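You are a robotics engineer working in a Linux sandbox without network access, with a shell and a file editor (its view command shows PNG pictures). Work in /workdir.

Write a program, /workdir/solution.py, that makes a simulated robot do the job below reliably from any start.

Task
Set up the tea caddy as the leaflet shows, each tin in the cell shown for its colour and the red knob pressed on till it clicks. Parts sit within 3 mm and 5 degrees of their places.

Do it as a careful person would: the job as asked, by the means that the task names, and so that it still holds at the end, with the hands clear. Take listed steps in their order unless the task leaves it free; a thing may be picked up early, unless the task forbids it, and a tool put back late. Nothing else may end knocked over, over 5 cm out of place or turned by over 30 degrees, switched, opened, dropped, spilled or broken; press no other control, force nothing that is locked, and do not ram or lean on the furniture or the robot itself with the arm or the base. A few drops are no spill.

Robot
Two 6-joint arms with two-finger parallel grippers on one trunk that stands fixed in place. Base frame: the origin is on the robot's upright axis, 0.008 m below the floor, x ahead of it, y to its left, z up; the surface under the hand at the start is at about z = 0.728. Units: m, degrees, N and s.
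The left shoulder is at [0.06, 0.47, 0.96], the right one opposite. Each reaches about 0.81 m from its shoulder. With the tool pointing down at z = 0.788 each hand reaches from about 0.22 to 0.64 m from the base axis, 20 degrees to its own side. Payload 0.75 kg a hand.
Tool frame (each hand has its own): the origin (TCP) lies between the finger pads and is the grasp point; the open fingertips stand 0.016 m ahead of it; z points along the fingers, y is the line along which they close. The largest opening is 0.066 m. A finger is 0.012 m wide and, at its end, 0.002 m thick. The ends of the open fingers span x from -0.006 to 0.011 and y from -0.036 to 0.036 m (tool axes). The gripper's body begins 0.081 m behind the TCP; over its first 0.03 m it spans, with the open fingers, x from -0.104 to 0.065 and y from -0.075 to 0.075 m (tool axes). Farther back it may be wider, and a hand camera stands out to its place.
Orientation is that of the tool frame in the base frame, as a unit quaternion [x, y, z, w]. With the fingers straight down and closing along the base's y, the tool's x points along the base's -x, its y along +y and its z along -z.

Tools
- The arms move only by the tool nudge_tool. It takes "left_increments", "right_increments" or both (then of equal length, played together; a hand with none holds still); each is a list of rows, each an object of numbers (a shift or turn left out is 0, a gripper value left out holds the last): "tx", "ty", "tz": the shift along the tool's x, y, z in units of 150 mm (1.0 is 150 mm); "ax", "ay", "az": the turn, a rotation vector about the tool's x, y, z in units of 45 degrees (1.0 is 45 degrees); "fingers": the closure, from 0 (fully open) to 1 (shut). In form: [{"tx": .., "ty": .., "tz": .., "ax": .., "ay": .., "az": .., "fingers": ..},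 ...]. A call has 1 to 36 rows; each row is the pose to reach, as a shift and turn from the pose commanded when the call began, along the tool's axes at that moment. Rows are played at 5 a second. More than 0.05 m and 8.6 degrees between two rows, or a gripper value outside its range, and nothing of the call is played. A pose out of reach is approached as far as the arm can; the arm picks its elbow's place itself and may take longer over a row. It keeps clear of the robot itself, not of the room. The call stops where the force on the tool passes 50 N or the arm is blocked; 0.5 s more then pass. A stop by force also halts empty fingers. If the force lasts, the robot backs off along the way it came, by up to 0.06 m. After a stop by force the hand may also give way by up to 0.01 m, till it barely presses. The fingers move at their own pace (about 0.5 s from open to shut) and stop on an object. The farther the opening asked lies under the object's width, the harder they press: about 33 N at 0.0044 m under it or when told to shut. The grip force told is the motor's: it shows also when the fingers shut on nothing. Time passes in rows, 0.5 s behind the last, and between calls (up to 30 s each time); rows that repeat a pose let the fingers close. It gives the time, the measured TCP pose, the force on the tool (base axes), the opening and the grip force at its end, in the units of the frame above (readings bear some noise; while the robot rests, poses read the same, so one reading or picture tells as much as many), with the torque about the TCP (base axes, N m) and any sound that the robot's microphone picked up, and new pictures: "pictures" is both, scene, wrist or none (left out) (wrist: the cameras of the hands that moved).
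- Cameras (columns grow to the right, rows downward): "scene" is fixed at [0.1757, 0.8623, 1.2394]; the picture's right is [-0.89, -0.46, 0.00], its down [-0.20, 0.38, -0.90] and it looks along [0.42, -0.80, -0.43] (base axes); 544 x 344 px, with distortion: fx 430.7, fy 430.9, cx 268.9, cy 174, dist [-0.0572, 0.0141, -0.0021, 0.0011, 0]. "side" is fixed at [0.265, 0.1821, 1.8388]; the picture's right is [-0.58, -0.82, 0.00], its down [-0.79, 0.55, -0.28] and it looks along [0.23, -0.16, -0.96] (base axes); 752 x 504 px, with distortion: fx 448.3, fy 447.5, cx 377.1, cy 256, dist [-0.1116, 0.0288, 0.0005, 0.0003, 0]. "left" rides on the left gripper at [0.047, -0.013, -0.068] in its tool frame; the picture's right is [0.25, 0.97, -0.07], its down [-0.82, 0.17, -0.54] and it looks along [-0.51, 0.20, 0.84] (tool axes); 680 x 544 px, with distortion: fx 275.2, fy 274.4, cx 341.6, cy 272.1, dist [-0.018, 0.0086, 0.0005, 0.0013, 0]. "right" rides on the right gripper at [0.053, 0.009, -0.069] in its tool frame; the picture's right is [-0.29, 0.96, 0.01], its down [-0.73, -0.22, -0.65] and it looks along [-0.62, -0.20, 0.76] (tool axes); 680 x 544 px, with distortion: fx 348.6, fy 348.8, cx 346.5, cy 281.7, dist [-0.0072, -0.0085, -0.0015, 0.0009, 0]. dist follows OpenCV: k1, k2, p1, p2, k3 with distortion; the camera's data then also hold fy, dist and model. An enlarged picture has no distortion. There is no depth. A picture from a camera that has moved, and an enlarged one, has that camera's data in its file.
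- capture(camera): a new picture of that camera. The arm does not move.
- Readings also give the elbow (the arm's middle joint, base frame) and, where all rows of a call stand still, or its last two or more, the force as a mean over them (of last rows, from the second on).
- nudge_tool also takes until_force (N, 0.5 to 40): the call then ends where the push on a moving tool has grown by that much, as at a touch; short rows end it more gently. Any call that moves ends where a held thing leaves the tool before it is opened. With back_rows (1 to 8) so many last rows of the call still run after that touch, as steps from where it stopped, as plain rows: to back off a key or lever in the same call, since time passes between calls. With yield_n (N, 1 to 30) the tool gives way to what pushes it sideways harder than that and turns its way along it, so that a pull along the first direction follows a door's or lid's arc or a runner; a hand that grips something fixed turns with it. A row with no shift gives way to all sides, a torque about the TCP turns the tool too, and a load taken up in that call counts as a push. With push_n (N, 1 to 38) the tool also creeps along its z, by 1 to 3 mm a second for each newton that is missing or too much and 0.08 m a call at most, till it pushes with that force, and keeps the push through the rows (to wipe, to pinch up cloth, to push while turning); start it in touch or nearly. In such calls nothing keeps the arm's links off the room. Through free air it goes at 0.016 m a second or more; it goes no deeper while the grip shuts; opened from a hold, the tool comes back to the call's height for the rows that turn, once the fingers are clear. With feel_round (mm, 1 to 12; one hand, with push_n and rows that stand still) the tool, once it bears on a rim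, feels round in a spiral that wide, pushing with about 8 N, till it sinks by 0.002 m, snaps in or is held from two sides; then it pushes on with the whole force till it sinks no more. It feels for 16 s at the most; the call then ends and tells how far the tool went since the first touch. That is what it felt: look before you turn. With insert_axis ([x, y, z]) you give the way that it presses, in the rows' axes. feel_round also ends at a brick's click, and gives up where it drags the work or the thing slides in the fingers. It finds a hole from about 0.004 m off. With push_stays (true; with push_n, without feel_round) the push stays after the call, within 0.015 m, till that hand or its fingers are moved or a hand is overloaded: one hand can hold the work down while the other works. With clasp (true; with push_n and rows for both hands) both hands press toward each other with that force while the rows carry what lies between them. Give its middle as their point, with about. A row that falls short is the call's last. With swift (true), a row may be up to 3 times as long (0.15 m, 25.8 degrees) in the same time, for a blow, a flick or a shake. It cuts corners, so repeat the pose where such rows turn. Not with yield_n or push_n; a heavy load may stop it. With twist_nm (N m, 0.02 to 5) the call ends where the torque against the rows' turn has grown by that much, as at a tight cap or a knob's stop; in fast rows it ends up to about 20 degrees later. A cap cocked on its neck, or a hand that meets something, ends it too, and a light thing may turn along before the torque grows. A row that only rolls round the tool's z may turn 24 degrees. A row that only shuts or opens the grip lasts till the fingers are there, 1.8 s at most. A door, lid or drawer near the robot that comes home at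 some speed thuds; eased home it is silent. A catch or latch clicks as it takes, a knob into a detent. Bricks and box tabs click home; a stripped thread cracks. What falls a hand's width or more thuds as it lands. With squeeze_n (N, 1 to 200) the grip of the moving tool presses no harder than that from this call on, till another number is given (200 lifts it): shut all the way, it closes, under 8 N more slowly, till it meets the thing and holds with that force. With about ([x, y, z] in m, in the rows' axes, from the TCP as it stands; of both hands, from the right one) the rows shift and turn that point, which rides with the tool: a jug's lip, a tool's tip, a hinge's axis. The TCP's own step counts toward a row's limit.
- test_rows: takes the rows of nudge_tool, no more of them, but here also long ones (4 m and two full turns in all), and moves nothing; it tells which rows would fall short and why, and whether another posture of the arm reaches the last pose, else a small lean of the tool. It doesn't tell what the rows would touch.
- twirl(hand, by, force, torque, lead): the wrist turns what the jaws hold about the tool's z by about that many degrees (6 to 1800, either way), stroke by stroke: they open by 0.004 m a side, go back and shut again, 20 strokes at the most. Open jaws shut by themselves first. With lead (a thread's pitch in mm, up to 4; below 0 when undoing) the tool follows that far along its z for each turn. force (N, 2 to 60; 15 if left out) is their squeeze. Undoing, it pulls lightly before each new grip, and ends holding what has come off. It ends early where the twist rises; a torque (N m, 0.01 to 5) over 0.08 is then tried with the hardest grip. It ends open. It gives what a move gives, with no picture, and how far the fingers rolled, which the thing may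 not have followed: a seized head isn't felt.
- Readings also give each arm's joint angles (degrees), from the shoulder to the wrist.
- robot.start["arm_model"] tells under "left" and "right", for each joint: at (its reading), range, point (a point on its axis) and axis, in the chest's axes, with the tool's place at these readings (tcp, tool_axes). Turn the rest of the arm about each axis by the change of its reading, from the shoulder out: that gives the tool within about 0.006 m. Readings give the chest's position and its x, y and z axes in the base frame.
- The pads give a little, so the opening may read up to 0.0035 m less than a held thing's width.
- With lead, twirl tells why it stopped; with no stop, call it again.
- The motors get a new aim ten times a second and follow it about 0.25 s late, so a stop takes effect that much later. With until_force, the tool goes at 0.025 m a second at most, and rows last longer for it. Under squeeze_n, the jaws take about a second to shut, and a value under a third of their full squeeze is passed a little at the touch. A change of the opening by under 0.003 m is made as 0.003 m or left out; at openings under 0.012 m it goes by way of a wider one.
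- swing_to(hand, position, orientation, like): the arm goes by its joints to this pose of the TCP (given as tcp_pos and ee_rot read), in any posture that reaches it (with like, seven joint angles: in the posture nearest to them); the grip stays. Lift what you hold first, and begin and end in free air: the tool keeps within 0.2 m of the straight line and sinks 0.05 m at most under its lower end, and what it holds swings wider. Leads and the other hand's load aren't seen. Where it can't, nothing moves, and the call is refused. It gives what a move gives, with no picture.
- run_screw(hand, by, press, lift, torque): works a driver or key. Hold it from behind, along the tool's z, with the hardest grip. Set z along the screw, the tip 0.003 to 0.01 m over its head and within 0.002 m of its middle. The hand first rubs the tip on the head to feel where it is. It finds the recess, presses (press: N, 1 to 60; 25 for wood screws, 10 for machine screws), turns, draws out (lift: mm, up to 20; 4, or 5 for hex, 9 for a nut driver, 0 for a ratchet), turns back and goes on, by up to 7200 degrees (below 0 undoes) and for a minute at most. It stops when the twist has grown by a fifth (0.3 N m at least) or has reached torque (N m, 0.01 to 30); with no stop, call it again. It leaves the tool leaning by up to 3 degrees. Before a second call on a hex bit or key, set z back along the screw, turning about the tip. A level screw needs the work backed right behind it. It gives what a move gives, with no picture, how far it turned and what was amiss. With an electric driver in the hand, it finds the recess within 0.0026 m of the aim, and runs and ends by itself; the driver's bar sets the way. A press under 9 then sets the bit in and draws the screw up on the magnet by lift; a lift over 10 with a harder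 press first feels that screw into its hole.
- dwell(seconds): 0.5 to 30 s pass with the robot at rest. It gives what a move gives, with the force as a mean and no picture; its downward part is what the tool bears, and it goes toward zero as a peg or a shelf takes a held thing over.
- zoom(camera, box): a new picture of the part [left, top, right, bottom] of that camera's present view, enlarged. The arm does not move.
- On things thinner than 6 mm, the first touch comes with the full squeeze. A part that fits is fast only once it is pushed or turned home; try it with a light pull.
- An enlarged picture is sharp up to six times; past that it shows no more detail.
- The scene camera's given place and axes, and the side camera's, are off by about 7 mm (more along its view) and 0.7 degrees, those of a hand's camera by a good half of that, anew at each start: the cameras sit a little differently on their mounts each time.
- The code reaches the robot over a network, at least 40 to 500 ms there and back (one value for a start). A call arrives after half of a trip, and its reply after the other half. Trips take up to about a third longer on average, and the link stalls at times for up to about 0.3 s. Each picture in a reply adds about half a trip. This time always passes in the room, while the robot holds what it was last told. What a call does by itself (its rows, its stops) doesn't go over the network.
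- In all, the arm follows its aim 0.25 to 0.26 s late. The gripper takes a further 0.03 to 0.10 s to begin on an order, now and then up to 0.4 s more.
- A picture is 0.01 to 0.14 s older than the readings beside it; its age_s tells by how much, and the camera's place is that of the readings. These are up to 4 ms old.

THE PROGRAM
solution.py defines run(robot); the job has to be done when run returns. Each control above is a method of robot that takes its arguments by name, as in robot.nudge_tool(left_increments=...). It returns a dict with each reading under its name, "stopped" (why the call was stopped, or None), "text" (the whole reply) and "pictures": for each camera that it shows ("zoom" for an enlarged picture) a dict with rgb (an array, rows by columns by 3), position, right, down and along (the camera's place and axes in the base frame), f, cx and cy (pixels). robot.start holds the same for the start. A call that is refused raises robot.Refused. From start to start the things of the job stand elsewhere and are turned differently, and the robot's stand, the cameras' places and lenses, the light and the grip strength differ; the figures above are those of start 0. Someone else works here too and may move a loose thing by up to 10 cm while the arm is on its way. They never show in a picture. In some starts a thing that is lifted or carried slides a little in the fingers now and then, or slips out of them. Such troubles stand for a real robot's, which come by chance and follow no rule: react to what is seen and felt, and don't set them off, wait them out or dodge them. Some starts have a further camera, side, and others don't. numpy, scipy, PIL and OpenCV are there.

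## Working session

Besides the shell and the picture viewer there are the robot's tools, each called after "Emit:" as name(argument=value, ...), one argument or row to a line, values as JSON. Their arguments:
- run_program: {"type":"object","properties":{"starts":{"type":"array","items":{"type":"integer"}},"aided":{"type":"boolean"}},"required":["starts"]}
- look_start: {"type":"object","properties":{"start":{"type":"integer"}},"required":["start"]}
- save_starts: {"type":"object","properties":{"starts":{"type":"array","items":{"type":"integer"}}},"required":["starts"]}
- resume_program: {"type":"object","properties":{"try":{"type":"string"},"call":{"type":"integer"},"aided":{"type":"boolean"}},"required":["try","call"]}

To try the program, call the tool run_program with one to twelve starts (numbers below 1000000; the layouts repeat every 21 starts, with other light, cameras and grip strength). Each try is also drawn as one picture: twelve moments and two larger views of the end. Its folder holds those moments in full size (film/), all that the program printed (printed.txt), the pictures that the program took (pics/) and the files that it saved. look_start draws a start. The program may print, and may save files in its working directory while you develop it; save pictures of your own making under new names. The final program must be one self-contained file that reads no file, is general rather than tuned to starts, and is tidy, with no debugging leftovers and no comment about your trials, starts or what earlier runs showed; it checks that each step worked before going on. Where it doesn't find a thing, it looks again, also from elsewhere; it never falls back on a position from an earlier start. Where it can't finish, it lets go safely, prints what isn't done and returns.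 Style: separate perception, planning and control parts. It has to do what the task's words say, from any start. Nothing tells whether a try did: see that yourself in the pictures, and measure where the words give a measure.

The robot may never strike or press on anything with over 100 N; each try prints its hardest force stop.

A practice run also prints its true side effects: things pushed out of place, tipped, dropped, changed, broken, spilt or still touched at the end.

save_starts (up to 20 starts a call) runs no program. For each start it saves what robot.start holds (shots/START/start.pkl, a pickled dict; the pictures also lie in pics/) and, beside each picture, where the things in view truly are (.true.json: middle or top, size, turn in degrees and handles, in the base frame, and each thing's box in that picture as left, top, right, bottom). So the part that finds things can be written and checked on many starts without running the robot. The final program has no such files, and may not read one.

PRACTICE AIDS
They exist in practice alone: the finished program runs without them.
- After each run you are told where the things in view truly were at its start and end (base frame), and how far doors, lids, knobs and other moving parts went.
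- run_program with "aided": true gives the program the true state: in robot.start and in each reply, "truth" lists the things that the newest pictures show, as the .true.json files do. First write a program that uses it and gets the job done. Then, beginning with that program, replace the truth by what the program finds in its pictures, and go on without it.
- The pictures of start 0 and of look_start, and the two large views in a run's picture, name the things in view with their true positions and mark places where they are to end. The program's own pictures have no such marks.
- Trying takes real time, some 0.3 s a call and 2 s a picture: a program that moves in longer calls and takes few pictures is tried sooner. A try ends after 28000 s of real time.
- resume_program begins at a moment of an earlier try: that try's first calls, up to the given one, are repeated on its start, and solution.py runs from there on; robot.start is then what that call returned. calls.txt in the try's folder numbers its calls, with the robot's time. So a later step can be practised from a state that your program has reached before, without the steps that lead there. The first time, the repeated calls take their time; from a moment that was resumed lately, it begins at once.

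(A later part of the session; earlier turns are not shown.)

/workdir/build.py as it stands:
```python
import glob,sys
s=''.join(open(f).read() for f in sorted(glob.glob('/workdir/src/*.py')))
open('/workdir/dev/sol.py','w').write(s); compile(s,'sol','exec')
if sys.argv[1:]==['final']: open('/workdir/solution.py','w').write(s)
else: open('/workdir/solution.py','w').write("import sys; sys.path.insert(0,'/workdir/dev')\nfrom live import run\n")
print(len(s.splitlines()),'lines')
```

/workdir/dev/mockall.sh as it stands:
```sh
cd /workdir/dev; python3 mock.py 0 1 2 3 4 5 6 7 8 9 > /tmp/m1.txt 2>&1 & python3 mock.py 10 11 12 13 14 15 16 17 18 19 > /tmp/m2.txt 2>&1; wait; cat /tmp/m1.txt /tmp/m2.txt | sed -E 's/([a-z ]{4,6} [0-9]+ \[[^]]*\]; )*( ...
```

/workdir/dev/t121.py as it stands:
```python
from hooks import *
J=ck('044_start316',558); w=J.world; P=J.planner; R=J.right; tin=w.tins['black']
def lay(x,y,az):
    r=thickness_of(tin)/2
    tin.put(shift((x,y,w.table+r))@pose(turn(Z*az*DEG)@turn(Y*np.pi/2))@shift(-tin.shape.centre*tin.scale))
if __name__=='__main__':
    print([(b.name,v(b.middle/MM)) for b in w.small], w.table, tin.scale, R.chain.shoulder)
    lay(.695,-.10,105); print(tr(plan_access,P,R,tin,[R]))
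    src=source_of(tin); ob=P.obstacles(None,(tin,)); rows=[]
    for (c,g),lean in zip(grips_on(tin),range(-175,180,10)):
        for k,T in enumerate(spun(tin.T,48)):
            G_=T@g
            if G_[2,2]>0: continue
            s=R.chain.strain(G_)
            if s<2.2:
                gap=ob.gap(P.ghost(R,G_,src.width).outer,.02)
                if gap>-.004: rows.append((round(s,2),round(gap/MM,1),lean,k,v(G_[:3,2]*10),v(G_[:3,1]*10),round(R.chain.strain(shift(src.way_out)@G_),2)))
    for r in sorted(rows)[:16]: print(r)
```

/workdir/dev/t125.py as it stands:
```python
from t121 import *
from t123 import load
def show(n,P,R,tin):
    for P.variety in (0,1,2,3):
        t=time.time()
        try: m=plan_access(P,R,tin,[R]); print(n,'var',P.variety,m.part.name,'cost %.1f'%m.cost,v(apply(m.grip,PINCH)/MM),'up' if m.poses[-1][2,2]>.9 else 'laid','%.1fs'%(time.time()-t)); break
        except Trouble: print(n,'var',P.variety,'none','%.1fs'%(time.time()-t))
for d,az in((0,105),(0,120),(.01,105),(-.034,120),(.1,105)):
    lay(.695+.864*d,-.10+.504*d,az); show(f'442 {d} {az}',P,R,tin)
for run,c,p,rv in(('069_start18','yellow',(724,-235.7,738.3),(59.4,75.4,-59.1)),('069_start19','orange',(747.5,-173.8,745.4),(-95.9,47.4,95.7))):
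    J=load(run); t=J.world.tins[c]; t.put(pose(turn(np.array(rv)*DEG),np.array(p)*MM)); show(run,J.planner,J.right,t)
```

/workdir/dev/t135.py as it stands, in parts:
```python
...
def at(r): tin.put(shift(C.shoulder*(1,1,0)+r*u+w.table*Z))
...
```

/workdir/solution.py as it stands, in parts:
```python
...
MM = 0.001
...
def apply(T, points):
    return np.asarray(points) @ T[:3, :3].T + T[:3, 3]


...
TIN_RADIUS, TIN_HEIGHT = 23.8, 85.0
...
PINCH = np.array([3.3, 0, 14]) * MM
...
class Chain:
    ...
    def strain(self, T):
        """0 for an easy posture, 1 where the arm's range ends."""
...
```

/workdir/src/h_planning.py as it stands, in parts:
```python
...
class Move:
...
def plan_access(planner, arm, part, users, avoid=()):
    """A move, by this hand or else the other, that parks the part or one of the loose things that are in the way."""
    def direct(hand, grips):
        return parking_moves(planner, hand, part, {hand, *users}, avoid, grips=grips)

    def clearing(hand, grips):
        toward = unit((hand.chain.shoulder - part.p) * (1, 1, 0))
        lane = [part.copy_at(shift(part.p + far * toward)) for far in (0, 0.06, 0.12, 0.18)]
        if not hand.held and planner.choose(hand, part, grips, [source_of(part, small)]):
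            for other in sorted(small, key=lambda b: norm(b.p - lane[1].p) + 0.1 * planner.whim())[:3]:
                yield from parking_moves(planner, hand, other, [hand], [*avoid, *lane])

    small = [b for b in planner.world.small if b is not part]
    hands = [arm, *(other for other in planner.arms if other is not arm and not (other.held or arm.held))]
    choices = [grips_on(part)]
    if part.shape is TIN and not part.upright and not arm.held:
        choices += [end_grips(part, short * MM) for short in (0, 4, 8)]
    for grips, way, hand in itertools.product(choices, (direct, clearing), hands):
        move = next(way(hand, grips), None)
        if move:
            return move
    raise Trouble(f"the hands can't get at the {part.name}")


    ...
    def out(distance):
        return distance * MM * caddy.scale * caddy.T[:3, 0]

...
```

```bash
cd /workdir && sed -i 's/    if part.shape is TIN and not part.upright and not arm.held:/    if part.shape is TIN and not arm.held:/' src/h_planning.py && python3 build.py && cp bak/solution_074.py solution.py && cd dev && cat > t136.py <<'E'
from t135 import *
import time
for r in np.arange(.750,.780,.0025):
    at(r); out=[]
    for P.variety in (0,1,2,3):
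        t=time.time()
        try:
            m=plan_access(P,R,tin,[R]); A=m.poses[0]@m.grip
            out.append('%s %.1f pinch %s lean %.0f strain %.2f %.1fs'%(m.part.name[:6],m.cost,np.round((apply(m.grip,PINCH)-top*Z)/MM).astype(int),np.degrees(np.arccos(-A[2,2])),C.strain(A),time.time()-t)); break
        except Trouble: out.append('- %.1fs'%(time.time()-t))
    print('%.1f'%(r/MM),out)
print(PINCH,TIN_RADIUS)
E
python3 t136.py; cat hooks.py | head -150; cat live.py
```

```text
3185 lines
[ 0.1 -0.5  1. ] 0.7203295496312347 1.0520869088914468
750.0 ['purple 7.4 pinch [ -8   0 -13] lean 70 strain 0.85 0.1s']
752.5 ['purple 7.3 pinch [ -8   0 -13] lean 63 strain 0.83 0.1s']
755.0 ['purple 7.3 pinch [ -8   0 -13] lean 63 strain 0.88 0.1s']
757.5 ['purple 7.4 pinch [ -8   0 -13] lean 63 strain 0.94 0.1s']
760.0 ['purple 7.4 pinch [ -8   0 -13] lean 63 strain 0.99 0.1s']
762.5 ['purple 1.2 pinch [  8   1 -12] lean 60 strain 0.97 0.8s']
765.0 ['purple 1.6 pinch [  8   1 -12] lean 56 strain 1.00 0.8s']
767.5 ['- 0.9s', '- 0.9s', 'purple 1.3 pinch [  8   1 -12] lean 60 strain 1.09 0.7s']
770.0 ['- 0.8s', '- 0.8s', 'purple 2.9 pinch [ -8  -1 -12] lean 60 strain 1.12 0.7s']
772.5 ['- 0.8s', '- 0.8s', '- 0.8s', 'purple 2.4 pinch [  8   1 -12] lean 60 strain 1.16 0.7s']
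775.0 ['- 0.8s', '- 0.8s', '- 0.8s', '- 0.8s']
777.5 ['- 0.8s', '- 0.8s', '- 0.8s', '- 0.8s']
780.0 ['- 0.8s', '- 0.8s', '- 0.8s', '- 0.8s']
[0. 0. 0.] 23.8
import sys,pickle,glob,time,traceback,functools
import sol; from truthy import *
sys.path.insert(0,'/workdir'); from mont import mont
np.set_printoptions(suppress=True,linewidth=200,precision=1)
_l=open('/workdir/dev/lib.py').read(); exec(_l[_l.index('def draw'):])
class G: forces=[]; n=0; t=0; log=None; truth=None; pics=True; dump=False; job=None
def log(*a): print(f'{G.n} {G.t:.0f}s',*a,file=G.log,flush=True)
def v(x): return '['+' '.join(f'{k:.1f}' for k in x)+']'
U=spreads(1,1)
class Proxy:
    def __init__(s,r): s.r=r; s.start=r.start; s.Refused=r.Refused
    def __getattr__(s,k):
        if k.startswith('__'): raise AttributeError(k)
        def f(**kw):
            G.n+=1; r=getattr(s.r,k)(**kw); G.t=r.get('time',G.t)
            if r.get('truth'): G.truth=r['truth']
            odd=[l for l in r.get('text','').split('\n') if l and not l.startswith(('left_','right_','time','chest','truth')) and 'allow a turn' not in l]
            if odd and k in('nudge_tool','swing_to','dwell'): log('!!',str(odd)[:300],r.get('left_tcp_pos'),r.get('right_tcp_pos'))
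            return r
        return f
    def __reduce__(s): return (int,())
def wrapm(cls,name,after=None,before=None):
    f=getattr(cls,name)
    @functools.wraps(f)
    def g(self,*a,**k):
        c=before(self,*a,**k) if before else None
        r=f(self,*a,**k)
        if after: after(self,r,c,*a,**k)
        return r
    setattr(cls,name,g)
def a_play(rig,r,c,aims,widths=None,**k):
    who=[f.name for f in traceback.extract_stack()[:-2] if f.name not in('g','follow')][-1]
    for a in aims: log('   .',who,a.name[0],len(aims[a]),v(a.tool.p/MM),'over',v((a.chain.forward(a.aim)-a.chain.forward(a.neutral(a.q)))[:3,3]/MM),'w',round(a.width/MM,1),'F',v(rig.reply[a.name+'_force']))
wrapm(Rig,'play',a_play)
def a_settle(rig,r,n,arm,goal,within=0,points=PINCH,*a,**k): log('  settle',G.n-n,v(np.reshape(apply(arm.tool.T,points)-apply(goal,points),(-1,3)).mean(0)/MM),v(difference(goal,arm.tool.T)[3:]/DEG))
wrapm(Rig,'settle',a_settle,lambda *a,**k:G.n)
def a_feed(rig,r,n,arm,goal,way,point=PINCH,*a,**k): log('  feed',G.n-n,v((apply(arm.tool.T,point)-apply(goal,point))/MM))
wrapm(Rig,'feed',a_feed,lambda *a,**k:G.n)
def a_fit(eyes,fit,c,views,loose,*a,**k):
    who=[f.name for f in traceback.extract_stack()[:-2] if f.name not in('g','track')][-1]
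    log('  fit',who,*[f'| {f.name} {"%d %.2f"%fit.support(f) if f in loose else ""} {v(difference(s,f.local)/U)}' for f,s in zip(fit.frames,fit.starts)])
    if G.dump or G.pics and min(fit.support(b)[1] for b in loose)<.4 and who!='find_in_hand': pickle.dump((views,list(loose),eyes.world),open(f'dump_{G.n:04d}.pkl','wb'))
    if G.pics: mont([draw(x,fit) for x in views],min(len(views),3),f'fit_{G.n:04d}.jpg')
wrapm(Eyes,'fit',a_fit)
def announce(name):
    def before(job,*a,**k): log(name.upper(),*[x.name for x in a if hasattr(x,'name')])
    wrapm(Job,name,None,before)
def checkpoint(job,step):
    pickle.dump((job,step,G.n),open(f'ck_{G.t:.1f}_{G.n}.pkl','wb')); log('CHECKPOINT',step)
def begin(robot):
    G.log=open('log.txt','w'); P=Proxy(robot); step=0
    if type(robot).__name__=='Mock': G.job=robot.job; G.job.rig.robot=P; G.n=0; return P,G.job,1
    if robot.start.get('time',1)>0:
        for f in sorted(glob.glob(f'/workdir/runs/*/ck_{robot.start["time"]:.1f}_*.pkl'))[::-1]:
            job,step,G.n=pickle.load(open(f,'rb'))
            if norm(np.subtract(job.rig.reply['left_tcp_pos'],robot.start['left_tcp_pos']))<.002: break
        [a.__dict__.setdefault('taken',None) for a in job.arms]; job.rig.robot=job.eyes.robot=P; job.world.trunk.shape=TRUNK
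        for b in job.world.things:
            b.shape={'caddy':CADDY,'knob':KNOB,'rod':ROD,'card':CARD,'short divider':SHORT,'long divider':LONG,'rack':RACK,"rod's rest":REST}.get(b.name,TIN)
    else: job=Job(P)
    G.job=job; return P,job,step

import copyreg
_S={id(getattr(sol,n)):n for n in 'CADDY KNOB ROD CARD SHORT LONG RACK REST TIN TRUNK'.split()}
def _shape(n): return getattr(sol,n)
def _red(s): return (_shape,(_S[id(s)],)) if id(s) in _S else object.__reduce_ex__(s,2)
for _c in(Blocks,Turned): copyreg.pickle(_c,_red)
def ck(run,n):
    return pickle.load(open(glob.glob(f'/workdir/runs/{run}/ck_*_{n}.pkl')[0],'rb'))[0]
def tr(f,*a):
    try: r=f(*a); return getattr(r,'cost',r is not None)
    except Trouble as e: return str(e)
from hooks import *
for n in ['survey','carry','slot_in','stand_in','park','slide','watch','thread_rod','fit_knob','touch','take','let_go','review','recover','check_tins','slip_on','lay_down','squeeze_handle','give_up']: announce(n)
def where(e): return '<'.join(f.name for f in traceback.extract_tb(e.__traceback__)[::-1] if 'sol.py' in f.filename and f.name!='attempt')
_ca=sol.calibrate_arms
def ca(chains,shots,w): pickle.dump((shots,),open('shots.pkl','wb')); return _ca(chains,shots,w)
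sol.calibrate_arms=ca
def pr(s):
    e=sys.exc_info()[1]; s=re.sub(r'stopped in row.*left the tool.*','DROP',s); s=f'{G.n} {s[:90]} '+(where(e)[:32] if e and s[0]=='T' else ''); log('PRINT',s); print(s.replace("isn't where it was expected","unseen").replace('Trouble: the','').replace('Trouble: ',''),end='| ')
sol.print=pr
def a_gone(eyes,r,c,views,bodies,update=False):
    if r or update: log('  gone',[b.name for b in r],'of',len(bodies))
    if r and G.pics and views: pickle.dump((views,bodies,eyes.world),open(f'gone_{G.n:04d}.pkl','wb')); mont([draw(x,bodies=eyes.world.known) for x in views],min(len(views),3),f'gone_{G.n:04d}.jpg')
wrapm(Eyes,'gone',a_gone)
_sup=Fit.support
def sup(s,*a,**k):
    r=_sup(s,*a,**k)
    if sys._getframe(1).f_code.co_name=='gone' and s.frames[0].name=='rack': log('  rackgone',sum(e.proof.sum() for e in s.edges),'%d %.2f'%r,v(difference(s.starts[0],s.frames[0].local)/U))
    return r
Fit.support=sup
wrapm(Search,'accept',lambda s,r,c,b:log('  found',b.name,v(b.p/MM),v(rotvec(b.T[:3,:3])/DEG)))
wrapm(Job,'leave_seated',lambda j,r,c,m,*a:log('SEATED',m.part.name,v(r/U)))
import os,json,re
CFG=json.load(open('/workdir/dev/plan.json')).get((re.findall(r'start(\d+)',os.getcwd()) or [''])[-1],{})
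_follow=Rig.follow
def follow(rig,paths,widths=None):
    st=[f.name for f in traceback.extract_stack()]
    for arm,path in paths.items():
        for d in CFG.get('topple',[]):
            t=arm.held
            if t and d[0] in t.name and 'withdraw' in st:
                CFG['topple'].remove(d); ax=unit((t.p-arm.chain.shoulder)*(1,1,0)); pv=t.p+np.sign(d[1])*thickness_of(t)/2*np.cross(ax,Z); log('TESTTOPPLE',d)
                o=max([k for k in range(-10,d[2]+1) if arm.chain.strain(shift(k*MM*ax+.008*Z)@arm.tool.T)<1],default=0)
                _follow(rig,{arm:arm.line(shift(o*MM*ax+.008*Z)@arm.tool.T)}); _follow(rig,{arm:arm.line(arm.tool.T@pose(turn(Z*d[1]*DEG)))})
                rig.grip({arm:.066}); _follow(rig,{arm:arm.line(shift(.05*Z-.05*ax)@arm.tool.T)}); rig.grip({arm:0}); raise Stopped('TEST '+d[0][:4])
        for d in CFG.get('drop',[]):
            if arm.held and d[0] in arm.held.name and d[1] in st:
                CFG['drop'].remove(d); _follow(rig,{arm:path[:max(1,int(len(path)*d[2]))]}); log('TESTDROP',d,v(arm.held.middle/MM))
                rig.grip({arm:min(arm.width+.012,.066)}); rig.grip({arm:0}); raise Stopped('TEST '+d[0][:4])
    for d in CFG.get('drop',[]):
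        if d[0]=='caddy' and st[-2]=='carry':
            d[3]-=1
            if d[3]<0:
                CFG['drop'].remove(d); _follow(rig,{a:p[:max(1,int(len(p)*d[2]))] for a,p in paths.items()}); arm=getattr(rig,d[1]); log('TESTDROP',d)
                rig.grip({arm:.03}); rig.grip({arm:0}); raise Stopped('TEST')
    _follow(rig,paths,widths)
Rig.follow=follow
def a_locate(s,r,c,b,l):
    if G.pics and G.n>40: pickle.dump((s.views,b,s.world,c),open(f'loc_{G.n:04d}.pkl','wb')); mont([draw(x,bodies=[b],scene=s.world.known) for x in s.views],3,f'loc_{G.n:04d}.jpg')
wrapm(Search,"locate",a_locate,lambda s,b,l:b.T)
_feed=Rig.feed
def feed(rig,arm,goal,way,*a,**k):
    if CFG.get('ram') and sys._getframe(1).f_code.co_name=='lead_through':
        d=CFG.pop('ram'); log('TESTRAM',d); rig.follow({arm:arm.line(shift(-.011*Z-.002*way)@arm.tool.T)})
        return rig.play({arm:arm.aims_for(arm.line(shift(d*MM*way)@arm.tool.T,3*MM))})
    return _feed(rig,arm,goal,way,*a,**k)
Rig.feed=feed
def run(robot):
    P,job,step=begin(robot); mock=type(robot).__name__=='Mock'
    try:
        if step==0: job.attempt(job.survey); job.world.caddy.put(job.world.caddy.T@shift(CFG.get('alias',0)*MM*X))
        if step<=1: job.plan=[(n,getattr(a,'func',a).__name__,getattr(a,'args',()),p) for n,a,p in job.steps()]
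        for k in range(max(step,1),len(job.plan)+1):
            if k not in CFG.get('steps',[k]): continue
            if not mock and k>step: job.rig._call(P.dwell,seconds=.5); checkpoint(job,k)
            n,a,args,p=job.plan[k-1]
            for s in CFG.get('shove',[]):
                if s[0]==k: job.attempt(partial(shove,job,p,s[1]),p)
            job.attempt(partial(getattr(job,a),*args),p)
        for k in CFG.get('regrip',[]):
            t=job.world.tins[job.order[k]]; log('TESTREGRIP',t.name); job.attempt(partial(job.lower_tin,t,job.world.seats(TIN)[k]),t)
        if CFG.get('regrip'): job.attempt(partial(job.check_tins,(2.2,2.5))); job.attempt(job.clear_hands)
        print('DONE',G.n,end=' ')
    except Trouble as e: print('GAVE UP',end=' '); job.give_up()
    except Exception as e: log(traceback.format_exc()); print('CRASH',traceback.format_exc()[-400:])
    if not mock: pickle.dump(job.world,open('world.pkl','wb'))
    if G.truth and not mock:
        try: judge(robot,job.world)
        except Exception as e: print('nojudge',repr(e)[:60])
def judge(robot,w):
    tr={}
    for c in robot.start['pictures']:
        for t in robot.capture(camera=c).get('truth',[]): tr[t['name']+str(t['centre'])]=t
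    nm=lambda n:{'tea caddy':'caddy','tea menu card':'card','caddy handle':'rod','handle knob':'knob'}.get(n,NAMES.get(n.split()[0],'')+' tin' if 'tin' in n else n)
    B=[b for b in w.group(w.caddy) if any(nm(t['name'])==b.name for t in tr.values())]
    Q=np.array([min((np.array(t['centre']) for t in tr.values() if nm(t['name'])==b.name),key=lambda c:norm(c-b.middle)) for b in B])
    P=apply(inverse(w.caddy.T),[b.middle for b in B]); p,q=P-P.mean(0),Q-Q.mean(0)
    a=np.arctan2(np.cross(q,p)[:,2].sum(),(q*p)[:,:2].sum()); L=q@turn(Z*a).T; ref=[k for k,b in enumerate(B) if b.shape in(CADDY,SHORT,LONG)]
    W=np.array([min((apply(T,b.shape.centre*b.scale) for T in w.seats(b.shape)),key=lambda c:norm(c-m),default=m) for b,m in zip(B,P)])
    L+=(W-L)[ref].mean(0); T=[k for k,b in enumerate(B) if b.shape is TIN]
    for k,b in enumerate(B): log('JUDGE',b.name,'true',v((L-W)[k]/MM),'belief',v((P-W)[k]/MM))
    e=np.linalg.norm((L-W)[:,:2],axis=1)/MM; print(f'JUDGE n={len(B)} worst {B[e.argmax()].name} {e.max():.1f}',end=' ')
    if T: print('tinbelief %.1f'%np.linalg.norm((L-P)[T,:2]/MM,axis=1).max())
def a_lo(e,r,c,views,b):
    if r and G.pics: log('  otherwise',b.name,v(c[:3,2]),v(b.T[:3,2])); pickle.dump((views,[b],e.world),open(f'dump_{G.n:04d}.pkl','wb'))
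wrapm(Eyes,'lies_otherwise',a_lo,lambda e,views,b:b.T)

_pl=sol.plan_lift; HEM=set()
def pl(planner,plate):
    if CFG.get('hem') and sys._getframe(1).f_code.co_name=='prepare' and id(plate) not in HEM: HEM.add(id(plate)); pr('HEM'); return None
    return _pl(planner,plate)
sol.plan_lift=pl
for n in ('free_plate','lay_rod_aside'): announce(n)

def shove(job,plate,mm):
    move=needed(_pl(job.planner,plate),plate); parent=plate.parent; job.pick(move); arm=move.arm; T=plate.T
    job.move_by(arm,mm*MM*T[:3,0]); job.rig.relax(arm); job.let_go(arm,move.source.width,parent); log('TESTSHOVE',v((plate.p-T[:3,3])/MM))
    job.move_by(arm,50*MM*Z); arm.exit=None; plate.put(T,parent); job.retire(arm); pr('SHOVE %s %d'%(plate.name[:5],mm))

if CFG.get('scrape'):
    _pp=Job.plan_plate
    def pp(job,plate,target):
        if not CFG.pop('scrape',0): return _pp(job,plate,target)
        top=plate.shape.vertices[:,2].max()*plate.scale; target.ignore=[job.world.caddy]
        m=plan_move(job.planner,job.left,plate,target,20,[(0,pinch(np.array([x*MM,0,top-.014]),az,0)) for x in(-19,19) for az in (0,180)]); pr('SCRAPE'); return m
    Job.plan_plate=pp

def a_pick(j,m):
    if m.part.shape in(TIN,KNOB) and not m.part.upright and m.arm.held is not m.part:
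        T=m.poses[0]; r=(m.part.middle-m.arm.chain.shoulder)*(1,1,0)
        s='LY %d %d° off%d'%(norm(r)/MM,np.arccos(unit(r)@T[:3,2])/DEG,norm(apply(m.grip,PINCH)[:2])/MM); log(s); print(s,end='| ')
wrapm(Job,'pick',None,a_pick)
```

```bash
cd /workdir && (cd dev && python3 t125.py) && bash dev/mockall.sh 2>&1 | tail -25 | cut -c1-200; python3 build.py; head -c 400 solution.py
```

```text
442 0 105 var 0 black tin cost 3.6 [4.0 0.0 18.0] laid 2.2s
442 0 120 var 0 black tin cost 3.5 [-7.9 -1.4 72.0] up 3.0s
442 0.01 105 var 0 black tin cost 3.2 [7.9 1.4 18.0] laid 3.0s
442 -0.034 120 var 0 black tin cost 9.4 [0.0 0.0 65.3] up 0.1s
442 0.1 105 var 0 none 3.4s
442 0.1 105 var 1 none 3.6s
442 0.1 105 var 2 none 3.6s
442 0.1 105 var 3 none 3.7s
069_start18 var 0 yellow tin cost 7.4 [0.0 -0.0 18.0] laid 1.6s
069_start19 var 0 none 4.4s
069_start19 var 1 none 4.2s
069_start19 var 2 none 4.4s
069_start19 var 3 none 4.5s
## 0 l 47 lean 21 r 21 lean 0 DONE 381 sim 840s calls 381 cpu 15s
## 1 l 38 lean 14 r 17 lean 0 DONE 417 sim 934s calls 417 cpu 16s
## 2 l 46 lean 21 r 22 lean 0 DONE 391 sim 861s calls 391 cpu 17s
## 3 l 24 lean 14 r 19 lean 0 DONE 398 sim 843s calls 398 cpu 19s
## 4 l 25 lean 0 r 23 lean 0 DONE 406 sim 864s calls 406 cpu 16s
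## 5 l 52 lean 28 r 26 lean 0 DONE 405 sim 859s calls 405 cpu 17s
## 6 l 42 lean 21 r 25 lean 0 DONE 415 sim 893s calls 415 cpu 21s
## 7 l 26 lean 21 r 25 lean 10 DONE 395 sim 866s calls 395 cpu 20s
## 8 l 45 lean 28 r 22 lean 0 DONE 417 sim 883s calls 417 cpu 16s
## 9 l 18 lean 7 r 26 lean 0 DONE 391 sim 843s calls 391 cpu 15s
## 10 l 34 lean 21 r 25 lean 0 DONE 390 sim 817s calls 390 cpu 16s
## 11 l 34 lean 14 r 30 lean 0 DONE 411 sim 867s calls 411 cpu 15s
## 12 l 45 lean 21 r 18 lean 0 DONE 394 sim 833s calls 394 cpu 16s
## 13 l 41 lean 28 r 23 lean 0 DONE 408 sim 874s calls 408 cpu 17s
## 14 l 22 lean 7 r 26 lean 0 DONE 392 sim 831s calls 392 cpu 18s
## 15 l 41 lean 21 r 23 lean 0 DONE 387 sim 839s calls 387 cpu 19s
## 16 l 34 lean 21 r 20 lean 0 DONE 398 sim 845s calls 398 cpu 19s
## 17 9  caddy unseen. take<pick<slide<bring_caddy<prep| GAVE UP sim 23s calls 12 cpu 3s
## 18 l 35 lean 21 r 24 lean 0 DONE 402 sim 853s calls 402 cpu 18s
## 19 l 24 lean 7 r 26 lean 0 DONE 394 sim 828s calls 394 cpu 18s
3185 lines
import sys; sys.path.insert(0,'/workdir/dev')
from live import run
```

Emit:
run_program(
  starts=[452,453,421,450,484,445,446,449],
  aided=true,
)

```text
start 452: the program ran to its end; ended at 1804 s after 1119 calls; force stops 0; side effects: none; picture: runs/075_start452/film.png
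truly, at the start (base frame, m): tea caddy middle [0.617, 0.07, 0.802], turned -84.0 degrees; short divider middle [0.451, 0.394, 0.751], turned -63.0 degrees; short divider middle [0.488, 0.413, 0.751], turned -63.0 degrees; short divider middle [0.526, 0.433, 0.751], turned -63.0 degrees; long divider middle [0.564, 0.452, 0.751], turned -63.0 degrees; tea menu card middle [0.601, 0.472, 0.788], turned -63.0 degrees; assam tea tin middle [0.447, -0.298, 0.764], turned -131.0 degrees; green tea tin middle [0.653, -0.339, 0.764], turned -111.0 degrees; chamomile tea tin middle [0.753, -0.227, 0.764], turned -58.0 degrees; mint tea tin middle [0.379, -0.19, 0.764], turned -98.0 degrees; rooibos tea tin middle [0.585, -0.221, 0.764], turned -52.0 degrees; berry tea tin middle [0.693, -0.133, 0.764], turned -88.0 degrees; jasmine tea tin middle [0.662, -0.246, 0.764], turned -100.0 degrees; chai tea tin middle [0.544, -0.128, 0.764], turned -79.0 degrees; caddy handle middle [0.43, 0.054, 0.744], turned -159.0 degrees; handle knob middle [0.464, -0.196, 0.73], turned -116.0 degrees
truly, at the end (base frame, m): tea caddy middle [0.28, 0.016, 0.802], turned -90.0 degrees; short divider middle [0.273, -0.053, 0.751], turned 179.0 degrees; short divider middle [0.274, 0.016, 0.751], turned 0.0 degrees; short divider middle [0.274, 0.085, 0.751], turned 180.0 degrees; long divider middle [0.274, 0.017, 0.751], turned -90.0 degrees; tea menu card middle [0.354, 0.015, 0.812], turned -90.0 degrees; assam tea tin middle [0.24, 0.12, 0.772], turned -86.0 degrees; green tea tin middle [0.241, 0.052, 0.772], turned -95.0 degrees; chamomile tea tin middle [0.24, -0.017, 0.772], turned -13.0 degrees; mint tea tin middle [0.239, -0.086, 0.772], turned 172.0 degrees; rooibos tea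 tin middle [0.308, 0.12, 0.772], turned -35.0 degrees; berry tea tin middle [0.309, 0.05, 0.772], turned -91.0 degrees; jasmine tea tin middle [0.308, -0.018, 0.772], turned -69.0 degrees; chai tea tin middle [0.307, -0.089, 0.772], turned 72.0 degrees; caddy handle middle [0.273, 0.012, 0.861], turned 180.0 degrees; handle knob middle [0.274, 0.184, 0.861], turned 0.0 degrees
DONE 1115 JUDGE n=16 worst black tin 2.2 tinbelief 0.9

start 453: the program ran to its end; ended at 1222 s after 849 calls; force stops 0; side effects: none; picture: runs/075_start453/film.png
truly, at the start (base frame, m): tea caddy middle [0.597, -0.041, 0.808], turned -93.0 degrees; short divider middle [0.448, 0.277, 0.756], turned -79.0 degrees; short divider middle [0.49, 0.285, 0.756], turned -79.0 degrees; short divider middle [0.532, 0.293, 0.756], turned -79.0 degrees; long divider middle [0.574, 0.3, 0.756], turned -79.0 degrees; tea menu card middle [0.616, 0.308, 0.794], turned -79.0 degrees; assam tea tin middle [0.501, -0.354, 0.77], turned -121.0 degrees; green tea tin middle [0.492, -0.47, 0.77], turned -83.0 degrees; chamomile tea tin middle [0.487, -0.268, 0.77], turned -84.0 degrees; mint tea tin middle [0.698, -0.383, 0.77], turned -106.0 degrees; rooibos tea tin middle [0.299, -0.291, 0.77], turned -77.0 degrees; berry tea tin middle [0.627, -0.272, 0.77], turned -113.0 degrees; jasmine tea tin middle [0.408, -0.341, 0.77], turned -135.0 degrees; chai tea tin middle [0.738, -0.315, 0.77], turned -96.0 degrees; caddy handle middle [0.418, 0.001, 0.75], turned 171.0 degrees; handle knob middle [0.428, -0.228, 0.736], turned -87.0 degrees
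truly, at the end (base frame, m): tea caddy middle [0.284, 0.018, 0.808], turned -91.0 degrees; short divider middle [0.275, -0.051, 0.756], turned 179.0 degrees; short divider middle [0.278, 0.018, 0.756], turned -1.0 degrees; short divider middle [0.279, 0.088, 0.756], turned -1.0 degrees; long divider middle [0.278, 0.018, 0.756], turned 89.0 degrees; tea menu card middle [0.359, 0.015, 0.818], turned -91.0 degrees; assam tea tin middle [0.246, 0.123, 0.778], turned -65.0 degrees; green tea tin middle [0.245, 0.054, 0.778], turned -39.0 degrees; chamomile tea tin middle [0.243, -0.016, 0.778], turned -73.0 degrees; mint tea tin middle [0.241, -0.085, 0.778], turned 145.0 degrees; rooibos tea tin middle [0.315, 0.122, 0.778], turned 166.0 degrees; berry tea tin middle [0.314, 0.053, 0.778], turned -99.0 degrees; jasmine tea tin middle [0.311, -0.016, 0.778], turned -117.0 degrees; chai tea tin middle [0.31, -0.088, 0.778], turned 39.0 degrees; caddy handle middle [0.277, 0.015, 0.868], turned 179.0 degrees; handle knob middle [0.281, 0.189, 0.868], turned 179.0 degrees
299 DROP play<follow<travel<hover<fetch<l| LY 387 3° off0| 404 DROP play<follow<travel<hover<fetch<l| 549 DROP play<follow<move_by<withdraw<fet| DONE 845 JUDGE n=16 worst black tin 1.8 tinbelief 1.3

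start 421: the program ran to its end; ended at 1534 s after 930 calls; force stops 0; side effects: none; picture: runs/075_start421/film.png
truly, at the start (base frame, m): tea caddy middle [0.593, 0.037, 0.805], turned -91.0 degrees; short divider middle [0.523, 0.42, 0.754], turned -117.0 degrees; short divider middle [0.561, 0.4, 0.754], turned -117.0 degrees; short divider middle [0.599, 0.381, 0.754], turned -117.0 degrees; long divider middle [0.637, 0.362, 0.754], turned -117.0 degrees; tea menu card middle [0.674, 0.342, 0.791], turned -117.0 degrees; assam tea tin middle [0.357, -0.154, 0.767], turned -141.0 degrees; green tea tin middle [0.743, -0.331, 0.767], turned -86.0 degrees; chamomile tea tin middle [0.618, -0.352, 0.767], turned -73.0 degrees; mint tea tin middle [0.415, -0.393, 0.767], turned -149.0 degrees; rooibos tea tin middle [0.672, -0.25, 0.767], turned -117.0 degrees; berry tea tin middle [0.578, -0.204, 0.767], turned -79.0 degrees; jasmine tea tin middle [0.587, -0.277, 0.767], turned -167.0 degrees; chai tea tin middle [0.717, -0.165, 0.767], turned -96.0 degrees; caddy handle middle [0.435, 0.049, 0.747], turned 11.0 degrees; handle knob middle [0.492, -0.157, 0.733], turned -127.0 degrees
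truly, at the end (base frame, m): tea caddy middle [0.287, 0.018, 0.805], turned -90.0 degrees; short divider middle [0.281, -0.051, 0.754], turned 0.0 degrees; short divider middle [0.281, 0.018, 0.754], turned 180.0 degrees; short divider middle [0.282, 0.087, 0.754], turned 0.0 degrees; long divider middle [0.281, 0.018, 0.754], turned 90.0 degrees; tea menu card middle [0.362, 0.017, 0.815], turned -90.0 degrees; assam tea tin middle [0.249, 0.122, 0.775], turned -141.0 degrees; green tea tin middle [0.248, 0.053, 0.775], turned 4.0 degrees; chamomile tea tin middle [0.247, -0.017, 0.775], turned -43.0 degrees; mint tea tin middle [0.247, -0.085, 0.775], turned 147.0 degrees; rooibos tea tin middle [0.317, 0.122, 0.775], turned -87.0 degrees; berry tea tin middle [0.318, 0.052, 0.775], turned -110.0 degrees; jasmine tea tin middle [0.316, -0.017, 0.775], turned -151.0 degrees; chai tea tin middle [0.315, -0.087, 0.775], turned 38.0 degrees; caddy handle middle [0.28, 0.014, 0.864], turned -1.0 degrees; handle knob middle [0.282, 0.187, 0.864], turned -1.0 degrees
124 DROP play<follow<travel<hover<fetch<s| DONE 926 JUDGE n=16 worst rod 2.7 tinbelief 0.6

start 450: the program ran to its end; ended at 1198 s after 845 calls; force stops 0; side effects: none; picture: runs/075_start450/film.png
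truly, at the start (base frame, m): tea caddy middle [0.579, -0.058, 0.797], turned -88.0 degrees; short divider middle [0.513, 0.28, 0.746], turned -74.0 degrees; short divider middle [0.553, 0.292, 0.746], turned -74.0 degrees; short divider middle [0.594, 0.303, 0.746], turned -74.0 degrees; long divider middle [0.634, 0.315, 0.746], turned -74.0 degrees; tea menu card middle [0.675, 0.327, 0.783], turned -74.0 degrees; assam tea tin middle [0.403, -0.461, 0.759], turned -131.0 degrees; green tea tin middle [0.664, -0.379, 0.759], turned -148.0 degrees; chamomile tea tin middle [0.36, -0.304, 0.759], turned -60.0 degrees; mint tea tin middle [0.569, -0.261, 0.759], turned -103.0 degrees; rooibos tea tin middle [0.444, -0.201, 0.759], turned -94.0 degrees; berry tea tin middle [0.487, -0.465, 0.759], turned -81.0 degrees; jasmine tea tin middle [0.72, -0.225, 0.759], turned -110.0 degrees; chai tea tin middle [0.52, -0.361, 0.759], turned -109.0 degrees; caddy handle middle [0.418, 0.016, 0.739], turned -168.0 degrees; handle knob middle [0.434, -0.285, 0.725], turned -94.0 degrees
truly, at the end (base frame, m): tea caddy middle [0.277, 0.019, 0.797], turned -91.0 degrees; short divider middle [0.269, -0.05, 0.746], turned 179.0 degrees; short divider middle [0.27, 0.019, 0.746], turned -1.0 degrees; short divider middle [0.272, 0.088, 0.746], turned 179.0 degrees; long divider middle [0.27, 0.019, 0.746], turned -91.0 degrees; tea menu card middle [0.35, 0.017, 0.806], turned -91.0 degrees; assam tea tin middle [0.239, 0.122, 0.767], turned -86.0 degrees; green tea tin middle [0.236, 0.054, 0.767], turned -13.0 degrees; chamomile tea tin middle [0.237, -0.014, 0.767], turned -45.0 degrees; mint tea tin middle [0.236, -0.083, 0.767], turned -163.0 degrees; rooibos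 tea tin middle [0.307, 0.121, 0.767], turned 55.0 degrees; berry tea tin middle [0.305, 0.052, 0.767], turned -52.0 degrees; jasmine tea tin middle [0.305, -0.016, 0.767], turned -110.0 degrees; chai tea tin middle [0.303, -0.085, 0.767], turned 146.0 degrees; caddy handle middle [0.27, 0.015, 0.855], turned -1.0 degrees; handle knob middle [0.273, 0.186, 0.855], turned 179.0 degrees
DONE 841 JUDGE n=16 worst yellow tin 1.5 tinbelief 0.9

start 484: the program ran to its end; ended at 1374 s after 1000 calls; force stops 0; side effects: none; picture: runs/075_start484/film.png
truly, at the start (base frame, m): tea caddy middle [0.593, 0.037, 0.805], turned -91.0 degrees; short divider middle [0.523, 0.42, 0.754], turned -117.0 degrees; short divider middle [0.561, 0.4, 0.754], turned -117.0 degrees; short divider middle [0.599, 0.381, 0.754], turned -117.0 degrees; long divider middle [0.637, 0.362, 0.754], turned -117.0 degrees; tea menu card middle [0.674, 0.342, 0.791], turned -117.0 degrees; assam tea tin middle [0.357, -0.154, 0.767], turned -141.0 degrees; green tea tin middle [0.743, -0.331, 0.767], turned -86.0 degrees; chamomile tea tin middle [0.618, -0.352, 0.767], turned -73.0 degrees; mint tea tin middle [0.415, -0.393, 0.767], turned -149.0 degrees; rooibos tea tin middle [0.672, -0.25, 0.767], turned -117.0 degrees; berry tea tin middle [0.578, -0.204, 0.767], turned -79.0 degrees; jasmine tea tin middle [0.587, -0.277, 0.767], turned -167.0 degrees; chai tea tin middle [0.717, -0.165, 0.767], turned -96.0 degrees; caddy handle middle [0.435, 0.049, 0.747], turned 11.0 degrees; handle knob middle [0.492, -0.157, 0.733], turned -127.0 degrees
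truly, at the end (base frame, m): tea caddy middle [0.287, 0.02, 0.805], turned -91.0 degrees; short divider middle [0.28, -0.049, 0.754], turned -1.0 degrees; short divider middle [0.281, 0.02, 0.754], turned 179.0 degrees; short divider middle [0.282, 0.089, 0.754], turned -1.0 degrees; long divider middle [0.281, 0.02, 0.754], turned 89.0 degrees; tea menu card middle [0.363, 0.018, 0.815], turned -91.0 degrees; assam tea tin middle [0.248, 0.124, 0.775], turned -156.0 degrees; green tea tin middle [0.247, 0.055, 0.775], turned -11.0 degrees; chamomile tea tin middle [0.246, -0.014, 0.775], turned -44.0 degrees; mint tea tin middle [0.246, -0.084, 0.775], turned 164.0 degrees; rooibos tea tin middle [0.317, 0.122, 0.775], turned -87.0 degrees; berry tea tin middle [0.317, 0.054, 0.775], turned -110.0 degrees; jasmine tea tin middle [0.316, -0.014, 0.775], turned -152.0 degrees; chai tea tin middle [0.315, -0.084, 0.775], turned 38.0 degrees; caddy handle middle [0.28, 0.016, 0.864], turned -1.0 degrees; handle knob middle [0.282, 0.189, 0.864], turned -1.0 degrees
446  caddy unseen. track<track<track_held<align<low| 693 DROP play<follow<travel<hover<fetch<l| LY 406 62° off0| 931  knob unseen. track<size_up<reach_for<pick<fet| DONE 996 JUDGE n=16 worst card 1.9 tinbelief 0.6

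start 445: the program ran to its end; ended at 1365 s after 999 calls; force stops 0; side effects: none; picture: runs/075_start445/film.png
truly, at the start (base frame, m): tea caddy middle [0.621, 0.12, 0.812], turned -84.0 degrees; short divider middle [0.428, 0.393, 0.761], turned -72.0 degrees; short divider middle [0.467, 0.406, 0.761], turned -72.0 degrees; short divider middle [0.507, 0.419, 0.761], turned -72.0 degrees; long divider middle [0.547, 0.432, 0.761], turned -72.0 degrees; tea menu card middle [0.587, 0.445, 0.799], turned -72.0 degrees; assam tea tin middle [0.576, -0.214, 0.774], turned -131.0 degrees; green tea tin middle [0.718, -0.124, 0.774], turned -73.0 degrees; chamomile tea tin middle [0.652, -0.342, 0.774], turned -43.0 degrees; mint tea tin middle [0.612, -0.104, 0.774], turned -100.0 degrees; rooibos tea tin middle [0.672, -0.252, 0.774], turned -87.0 degrees; berry tea tin middle [0.494, -0.327, 0.774], turned -74.0 degrees; jasmine tea tin middle [0.423, -0.168, 0.774], turned -101.0 degrees; chai tea tin middle [0.751, -0.238, 0.774], turned -110.0 degrees; caddy handle middle [0.478, 0.102, 0.755], turned -1.0 degrees; handle knob middle [0.366, 0.022, 0.741], turned -112.0 degrees
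truly, at the end (base frame, m): tea caddy middle [0.302, 0.021, 0.812], turned -91.0 degrees; short divider middle [0.295, -0.048, 0.761], turned 180.0 degrees; short divider middle [0.296, 0.021, 0.761], turned 0.0 degrees; short divider middle [0.297, 0.089, 0.761], turned -1.0 degrees; long divider middle [0.296, 0.02, 0.761], turned 90.0 degrees; tea menu card middle [0.376, 0.019, 0.822], turned -90.0 degrees; assam tea tin middle [0.263, 0.124, 0.783], turned -103.0 degrees; green tea tin middle [0.264, 0.055, 0.783], turned -118.0 degrees; chamomile tea tin middle [0.262, -0.013, 0.783], turned 3.0 degrees; mint tea tin middle [0.262, -0.081, 0.783], turned 138.0 degrees; rooibos tea tin middle [0.331, 0.123, 0.783], turned -57.0 degrees; berry tea tin middle [0.331, 0.055, 0.783], turned -58.0 degrees; jasmine tea tin middle [0.331, -0.014, 0.783], turned -115.0 degrees; chai tea tin middle [0.329, -0.082, 0.783], turned 40.0 degrees; caddy handle middle [0.295, 0.017, 0.87], turned -1.0 degrees; handle knob middle [0.297, 0.188, 0.87], turned -1.0 degrees
221 DROP play<follow<travel<hover<fetch<s| 414  purple tin unseen. track<size_up<reach_for<pick<fet| DONE 995 JUDGE n=16 worst green tin 1.8 tinbelief 1.1

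start 446: the program ran to its end; ended at 1205 s after 887 calls; force stops 0; side effects: none; picture: runs/075_start446/film.png
truly, at the start (base frame, m): tea caddy middle [0.595, 0.037, 0.805], turned -85.0 degrees; short divider middle [0.477, 0.41, 0.756], turned -97.0 degrees; short divider middle [0.516, 0.405, 0.756], turned -97.0 degrees; short divider middle [0.556, 0.395, 0.756], turned -96.0 degrees; long divider middle [0.596, 0.392, 0.756], turned -98.0 degrees; tea menu card middle [0.636, 0.39, 0.792], turned -97.0 degrees; assam tea tin middle [0.576, -0.336, 0.768], turned -106.0 degrees; green tea tin middle [0.69, -0.16, 0.768], turned -83.0 degrees; chamomile tea tin middle [0.703, -0.347, 0.768], turned -98.0 degrees; mint tea tin middle [0.605, -0.151, 0.768], turned -124.0 degrees; rooibos tea tin middle [0.52, -0.19, 0.768], turned -90.0 degrees; berry tea tin middle [0.47, -0.251, 0.768], turned -32.0 degrees; jasmine tea tin middle [0.385, -0.266, 0.768], turned -161.0 degrees; chai tea tin middle [0.542, -0.263, 0.768], turned -109.0 degrees; caddy handle middle [0.432, 0.097, 0.75], turned -2.0 degrees; handle knob middle [0.397, -0.116, 0.736], turned -109.0 degrees
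truly, at the end (base frame, m): tea caddy middle [0.288, 0.023, 0.805], turned -90.0 degrees; short divider middle [0.283, -0.043, 0.756], turned -180.0 degrees; short divider middle [0.282, 0.023, 0.756], turned 0.0 degrees; short divider middle [0.282, 0.088, 0.756], turned 0.0 degrees; long divider middle [0.282, 0.023, 0.756], turned 90.0 degrees; tea menu card middle [0.358, 0.022, 0.814], turned -90.0 degrees; assam tea tin middle [0.249, 0.119, 0.777], turned -61.0 degrees; green tea tin middle [0.248, 0.055, 0.777], turned -38.0 degrees; chamomile tea tin middle [0.25, -0.009, 0.777], turned -158.0 degrees; mint tea tin middle [0.249, -0.074, 0.777], turned 146.0 degrees; rooibos tea tin middle [0.314, 0.12, 0.777], turned -58.0 degrees; berry tea tin middle [0.314, 0.055, 0.777], turned -32.0 degrees; jasmine tea tin middle [0.316, -0.009, 0.777], turned -160.0 degrees; chai tea tin middle [0.315, -0.076, 0.777], turned 131.0 degrees; caddy handle middle [0.281, 0.019, 0.86], turned -180.0 degrees; handle knob middle [0.28, 0.183, 0.86], turned 0.0 degrees
DONE 883 JUDGE n=16 worst knob 1.8 tinbelief 1.1

start 449: the program ran to its end; ended at 1373 s after 872 calls; force stops 0; side effects: none; picture: runs/075_start449/film.png
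truly, at the start (base frame, m): tea caddy middle [0.622, 0.097, 0.792], turned -103.0 degrees; short divider middle [0.49, 0.427, 0.742], turned -106.0 degrees; short divider middle [0.53, 0.42, 0.742], turned -106.0 degrees; short divider middle [0.57, 0.409, 0.742], turned -106.0 degrees; long divider middle [0.609, 0.397, 0.742], turned -106.0 degrees; tea menu card middle [0.648, 0.386, 0.779], turned -106.0 degrees; assam tea tin middle [0.635, -0.176, 0.755], turned -114.0 degrees; green tea tin middle [0.561, -0.371, 0.755], turned -126.0 degrees; chamomile tea tin middle [0.431, -0.365, 0.755], turned -81.0 degrees; mint tea tin middle [0.433, -0.249, 0.755], turned -101.0 degrees; rooibos tea tin middle [0.725, -0.152, 0.755], turned -72.0 degrees; berry tea tin middle [0.737, -0.247, 0.755], turned -76.0 degrees; jasmine tea tin middle [0.549, -0.249, 0.755], turned -123.0 degrees; chai tea tin middle [0.624, -0.247, 0.755], turned -89.0 degrees; caddy handle middle [0.468, 0.136, 0.736], turned 177.0 degrees; handle knob middle [0.57, -0.154, 0.722], turned -85.0 degrees
truly, at the end (base frame, m): tea caddy middle [0.306, 0.022, 0.792], turned -90.0 degrees; short divider middle [0.3, -0.045, 0.742], turned 0.0 degrees; short divider middle [0.3, 0.022, 0.742], turned 180.0 degrees; short divider middle [0.301, 0.088, 0.742], turned 180.0 degrees; long divider middle [0.301, 0.022, 0.742], turned -90.0 degrees; tea menu card middle [0.377, 0.021, 0.801], turned -91.0 degrees; assam tea tin middle [0.268, 0.123, 0.763], turned -85.0 degrees; green tea tin middle [0.268, 0.056, 0.763], turned -97.0 degrees; chamomile tea tin middle [0.267, -0.011, 0.763], turned -52.0 degrees; mint tea tin middle [0.267, -0.077, 0.763], turned -176.0 degrees; rooibos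 tea tin middle [0.333, 0.122, 0.763], turned -102.0 degrees; berry tea tin middle [0.334, 0.055, 0.763], turned -62.0 degrees; jasmine tea tin middle [0.333, -0.012, 0.763], turned -124.0 degrees; chai tea tin middle [0.333, -0.078, 0.763], turned 91.0 degrees; caddy handle middle [0.299, 0.018, 0.849], turned 180.0 degrees; handle knob middle [0.3, 0.185, 0.849], turned 0.0 degrees
772  knob unseen. track<size_up<reach_for<pick<fet| DONE 868 JUDGE n=16 worst orange tin 1.4 tinbelief 1.1
```

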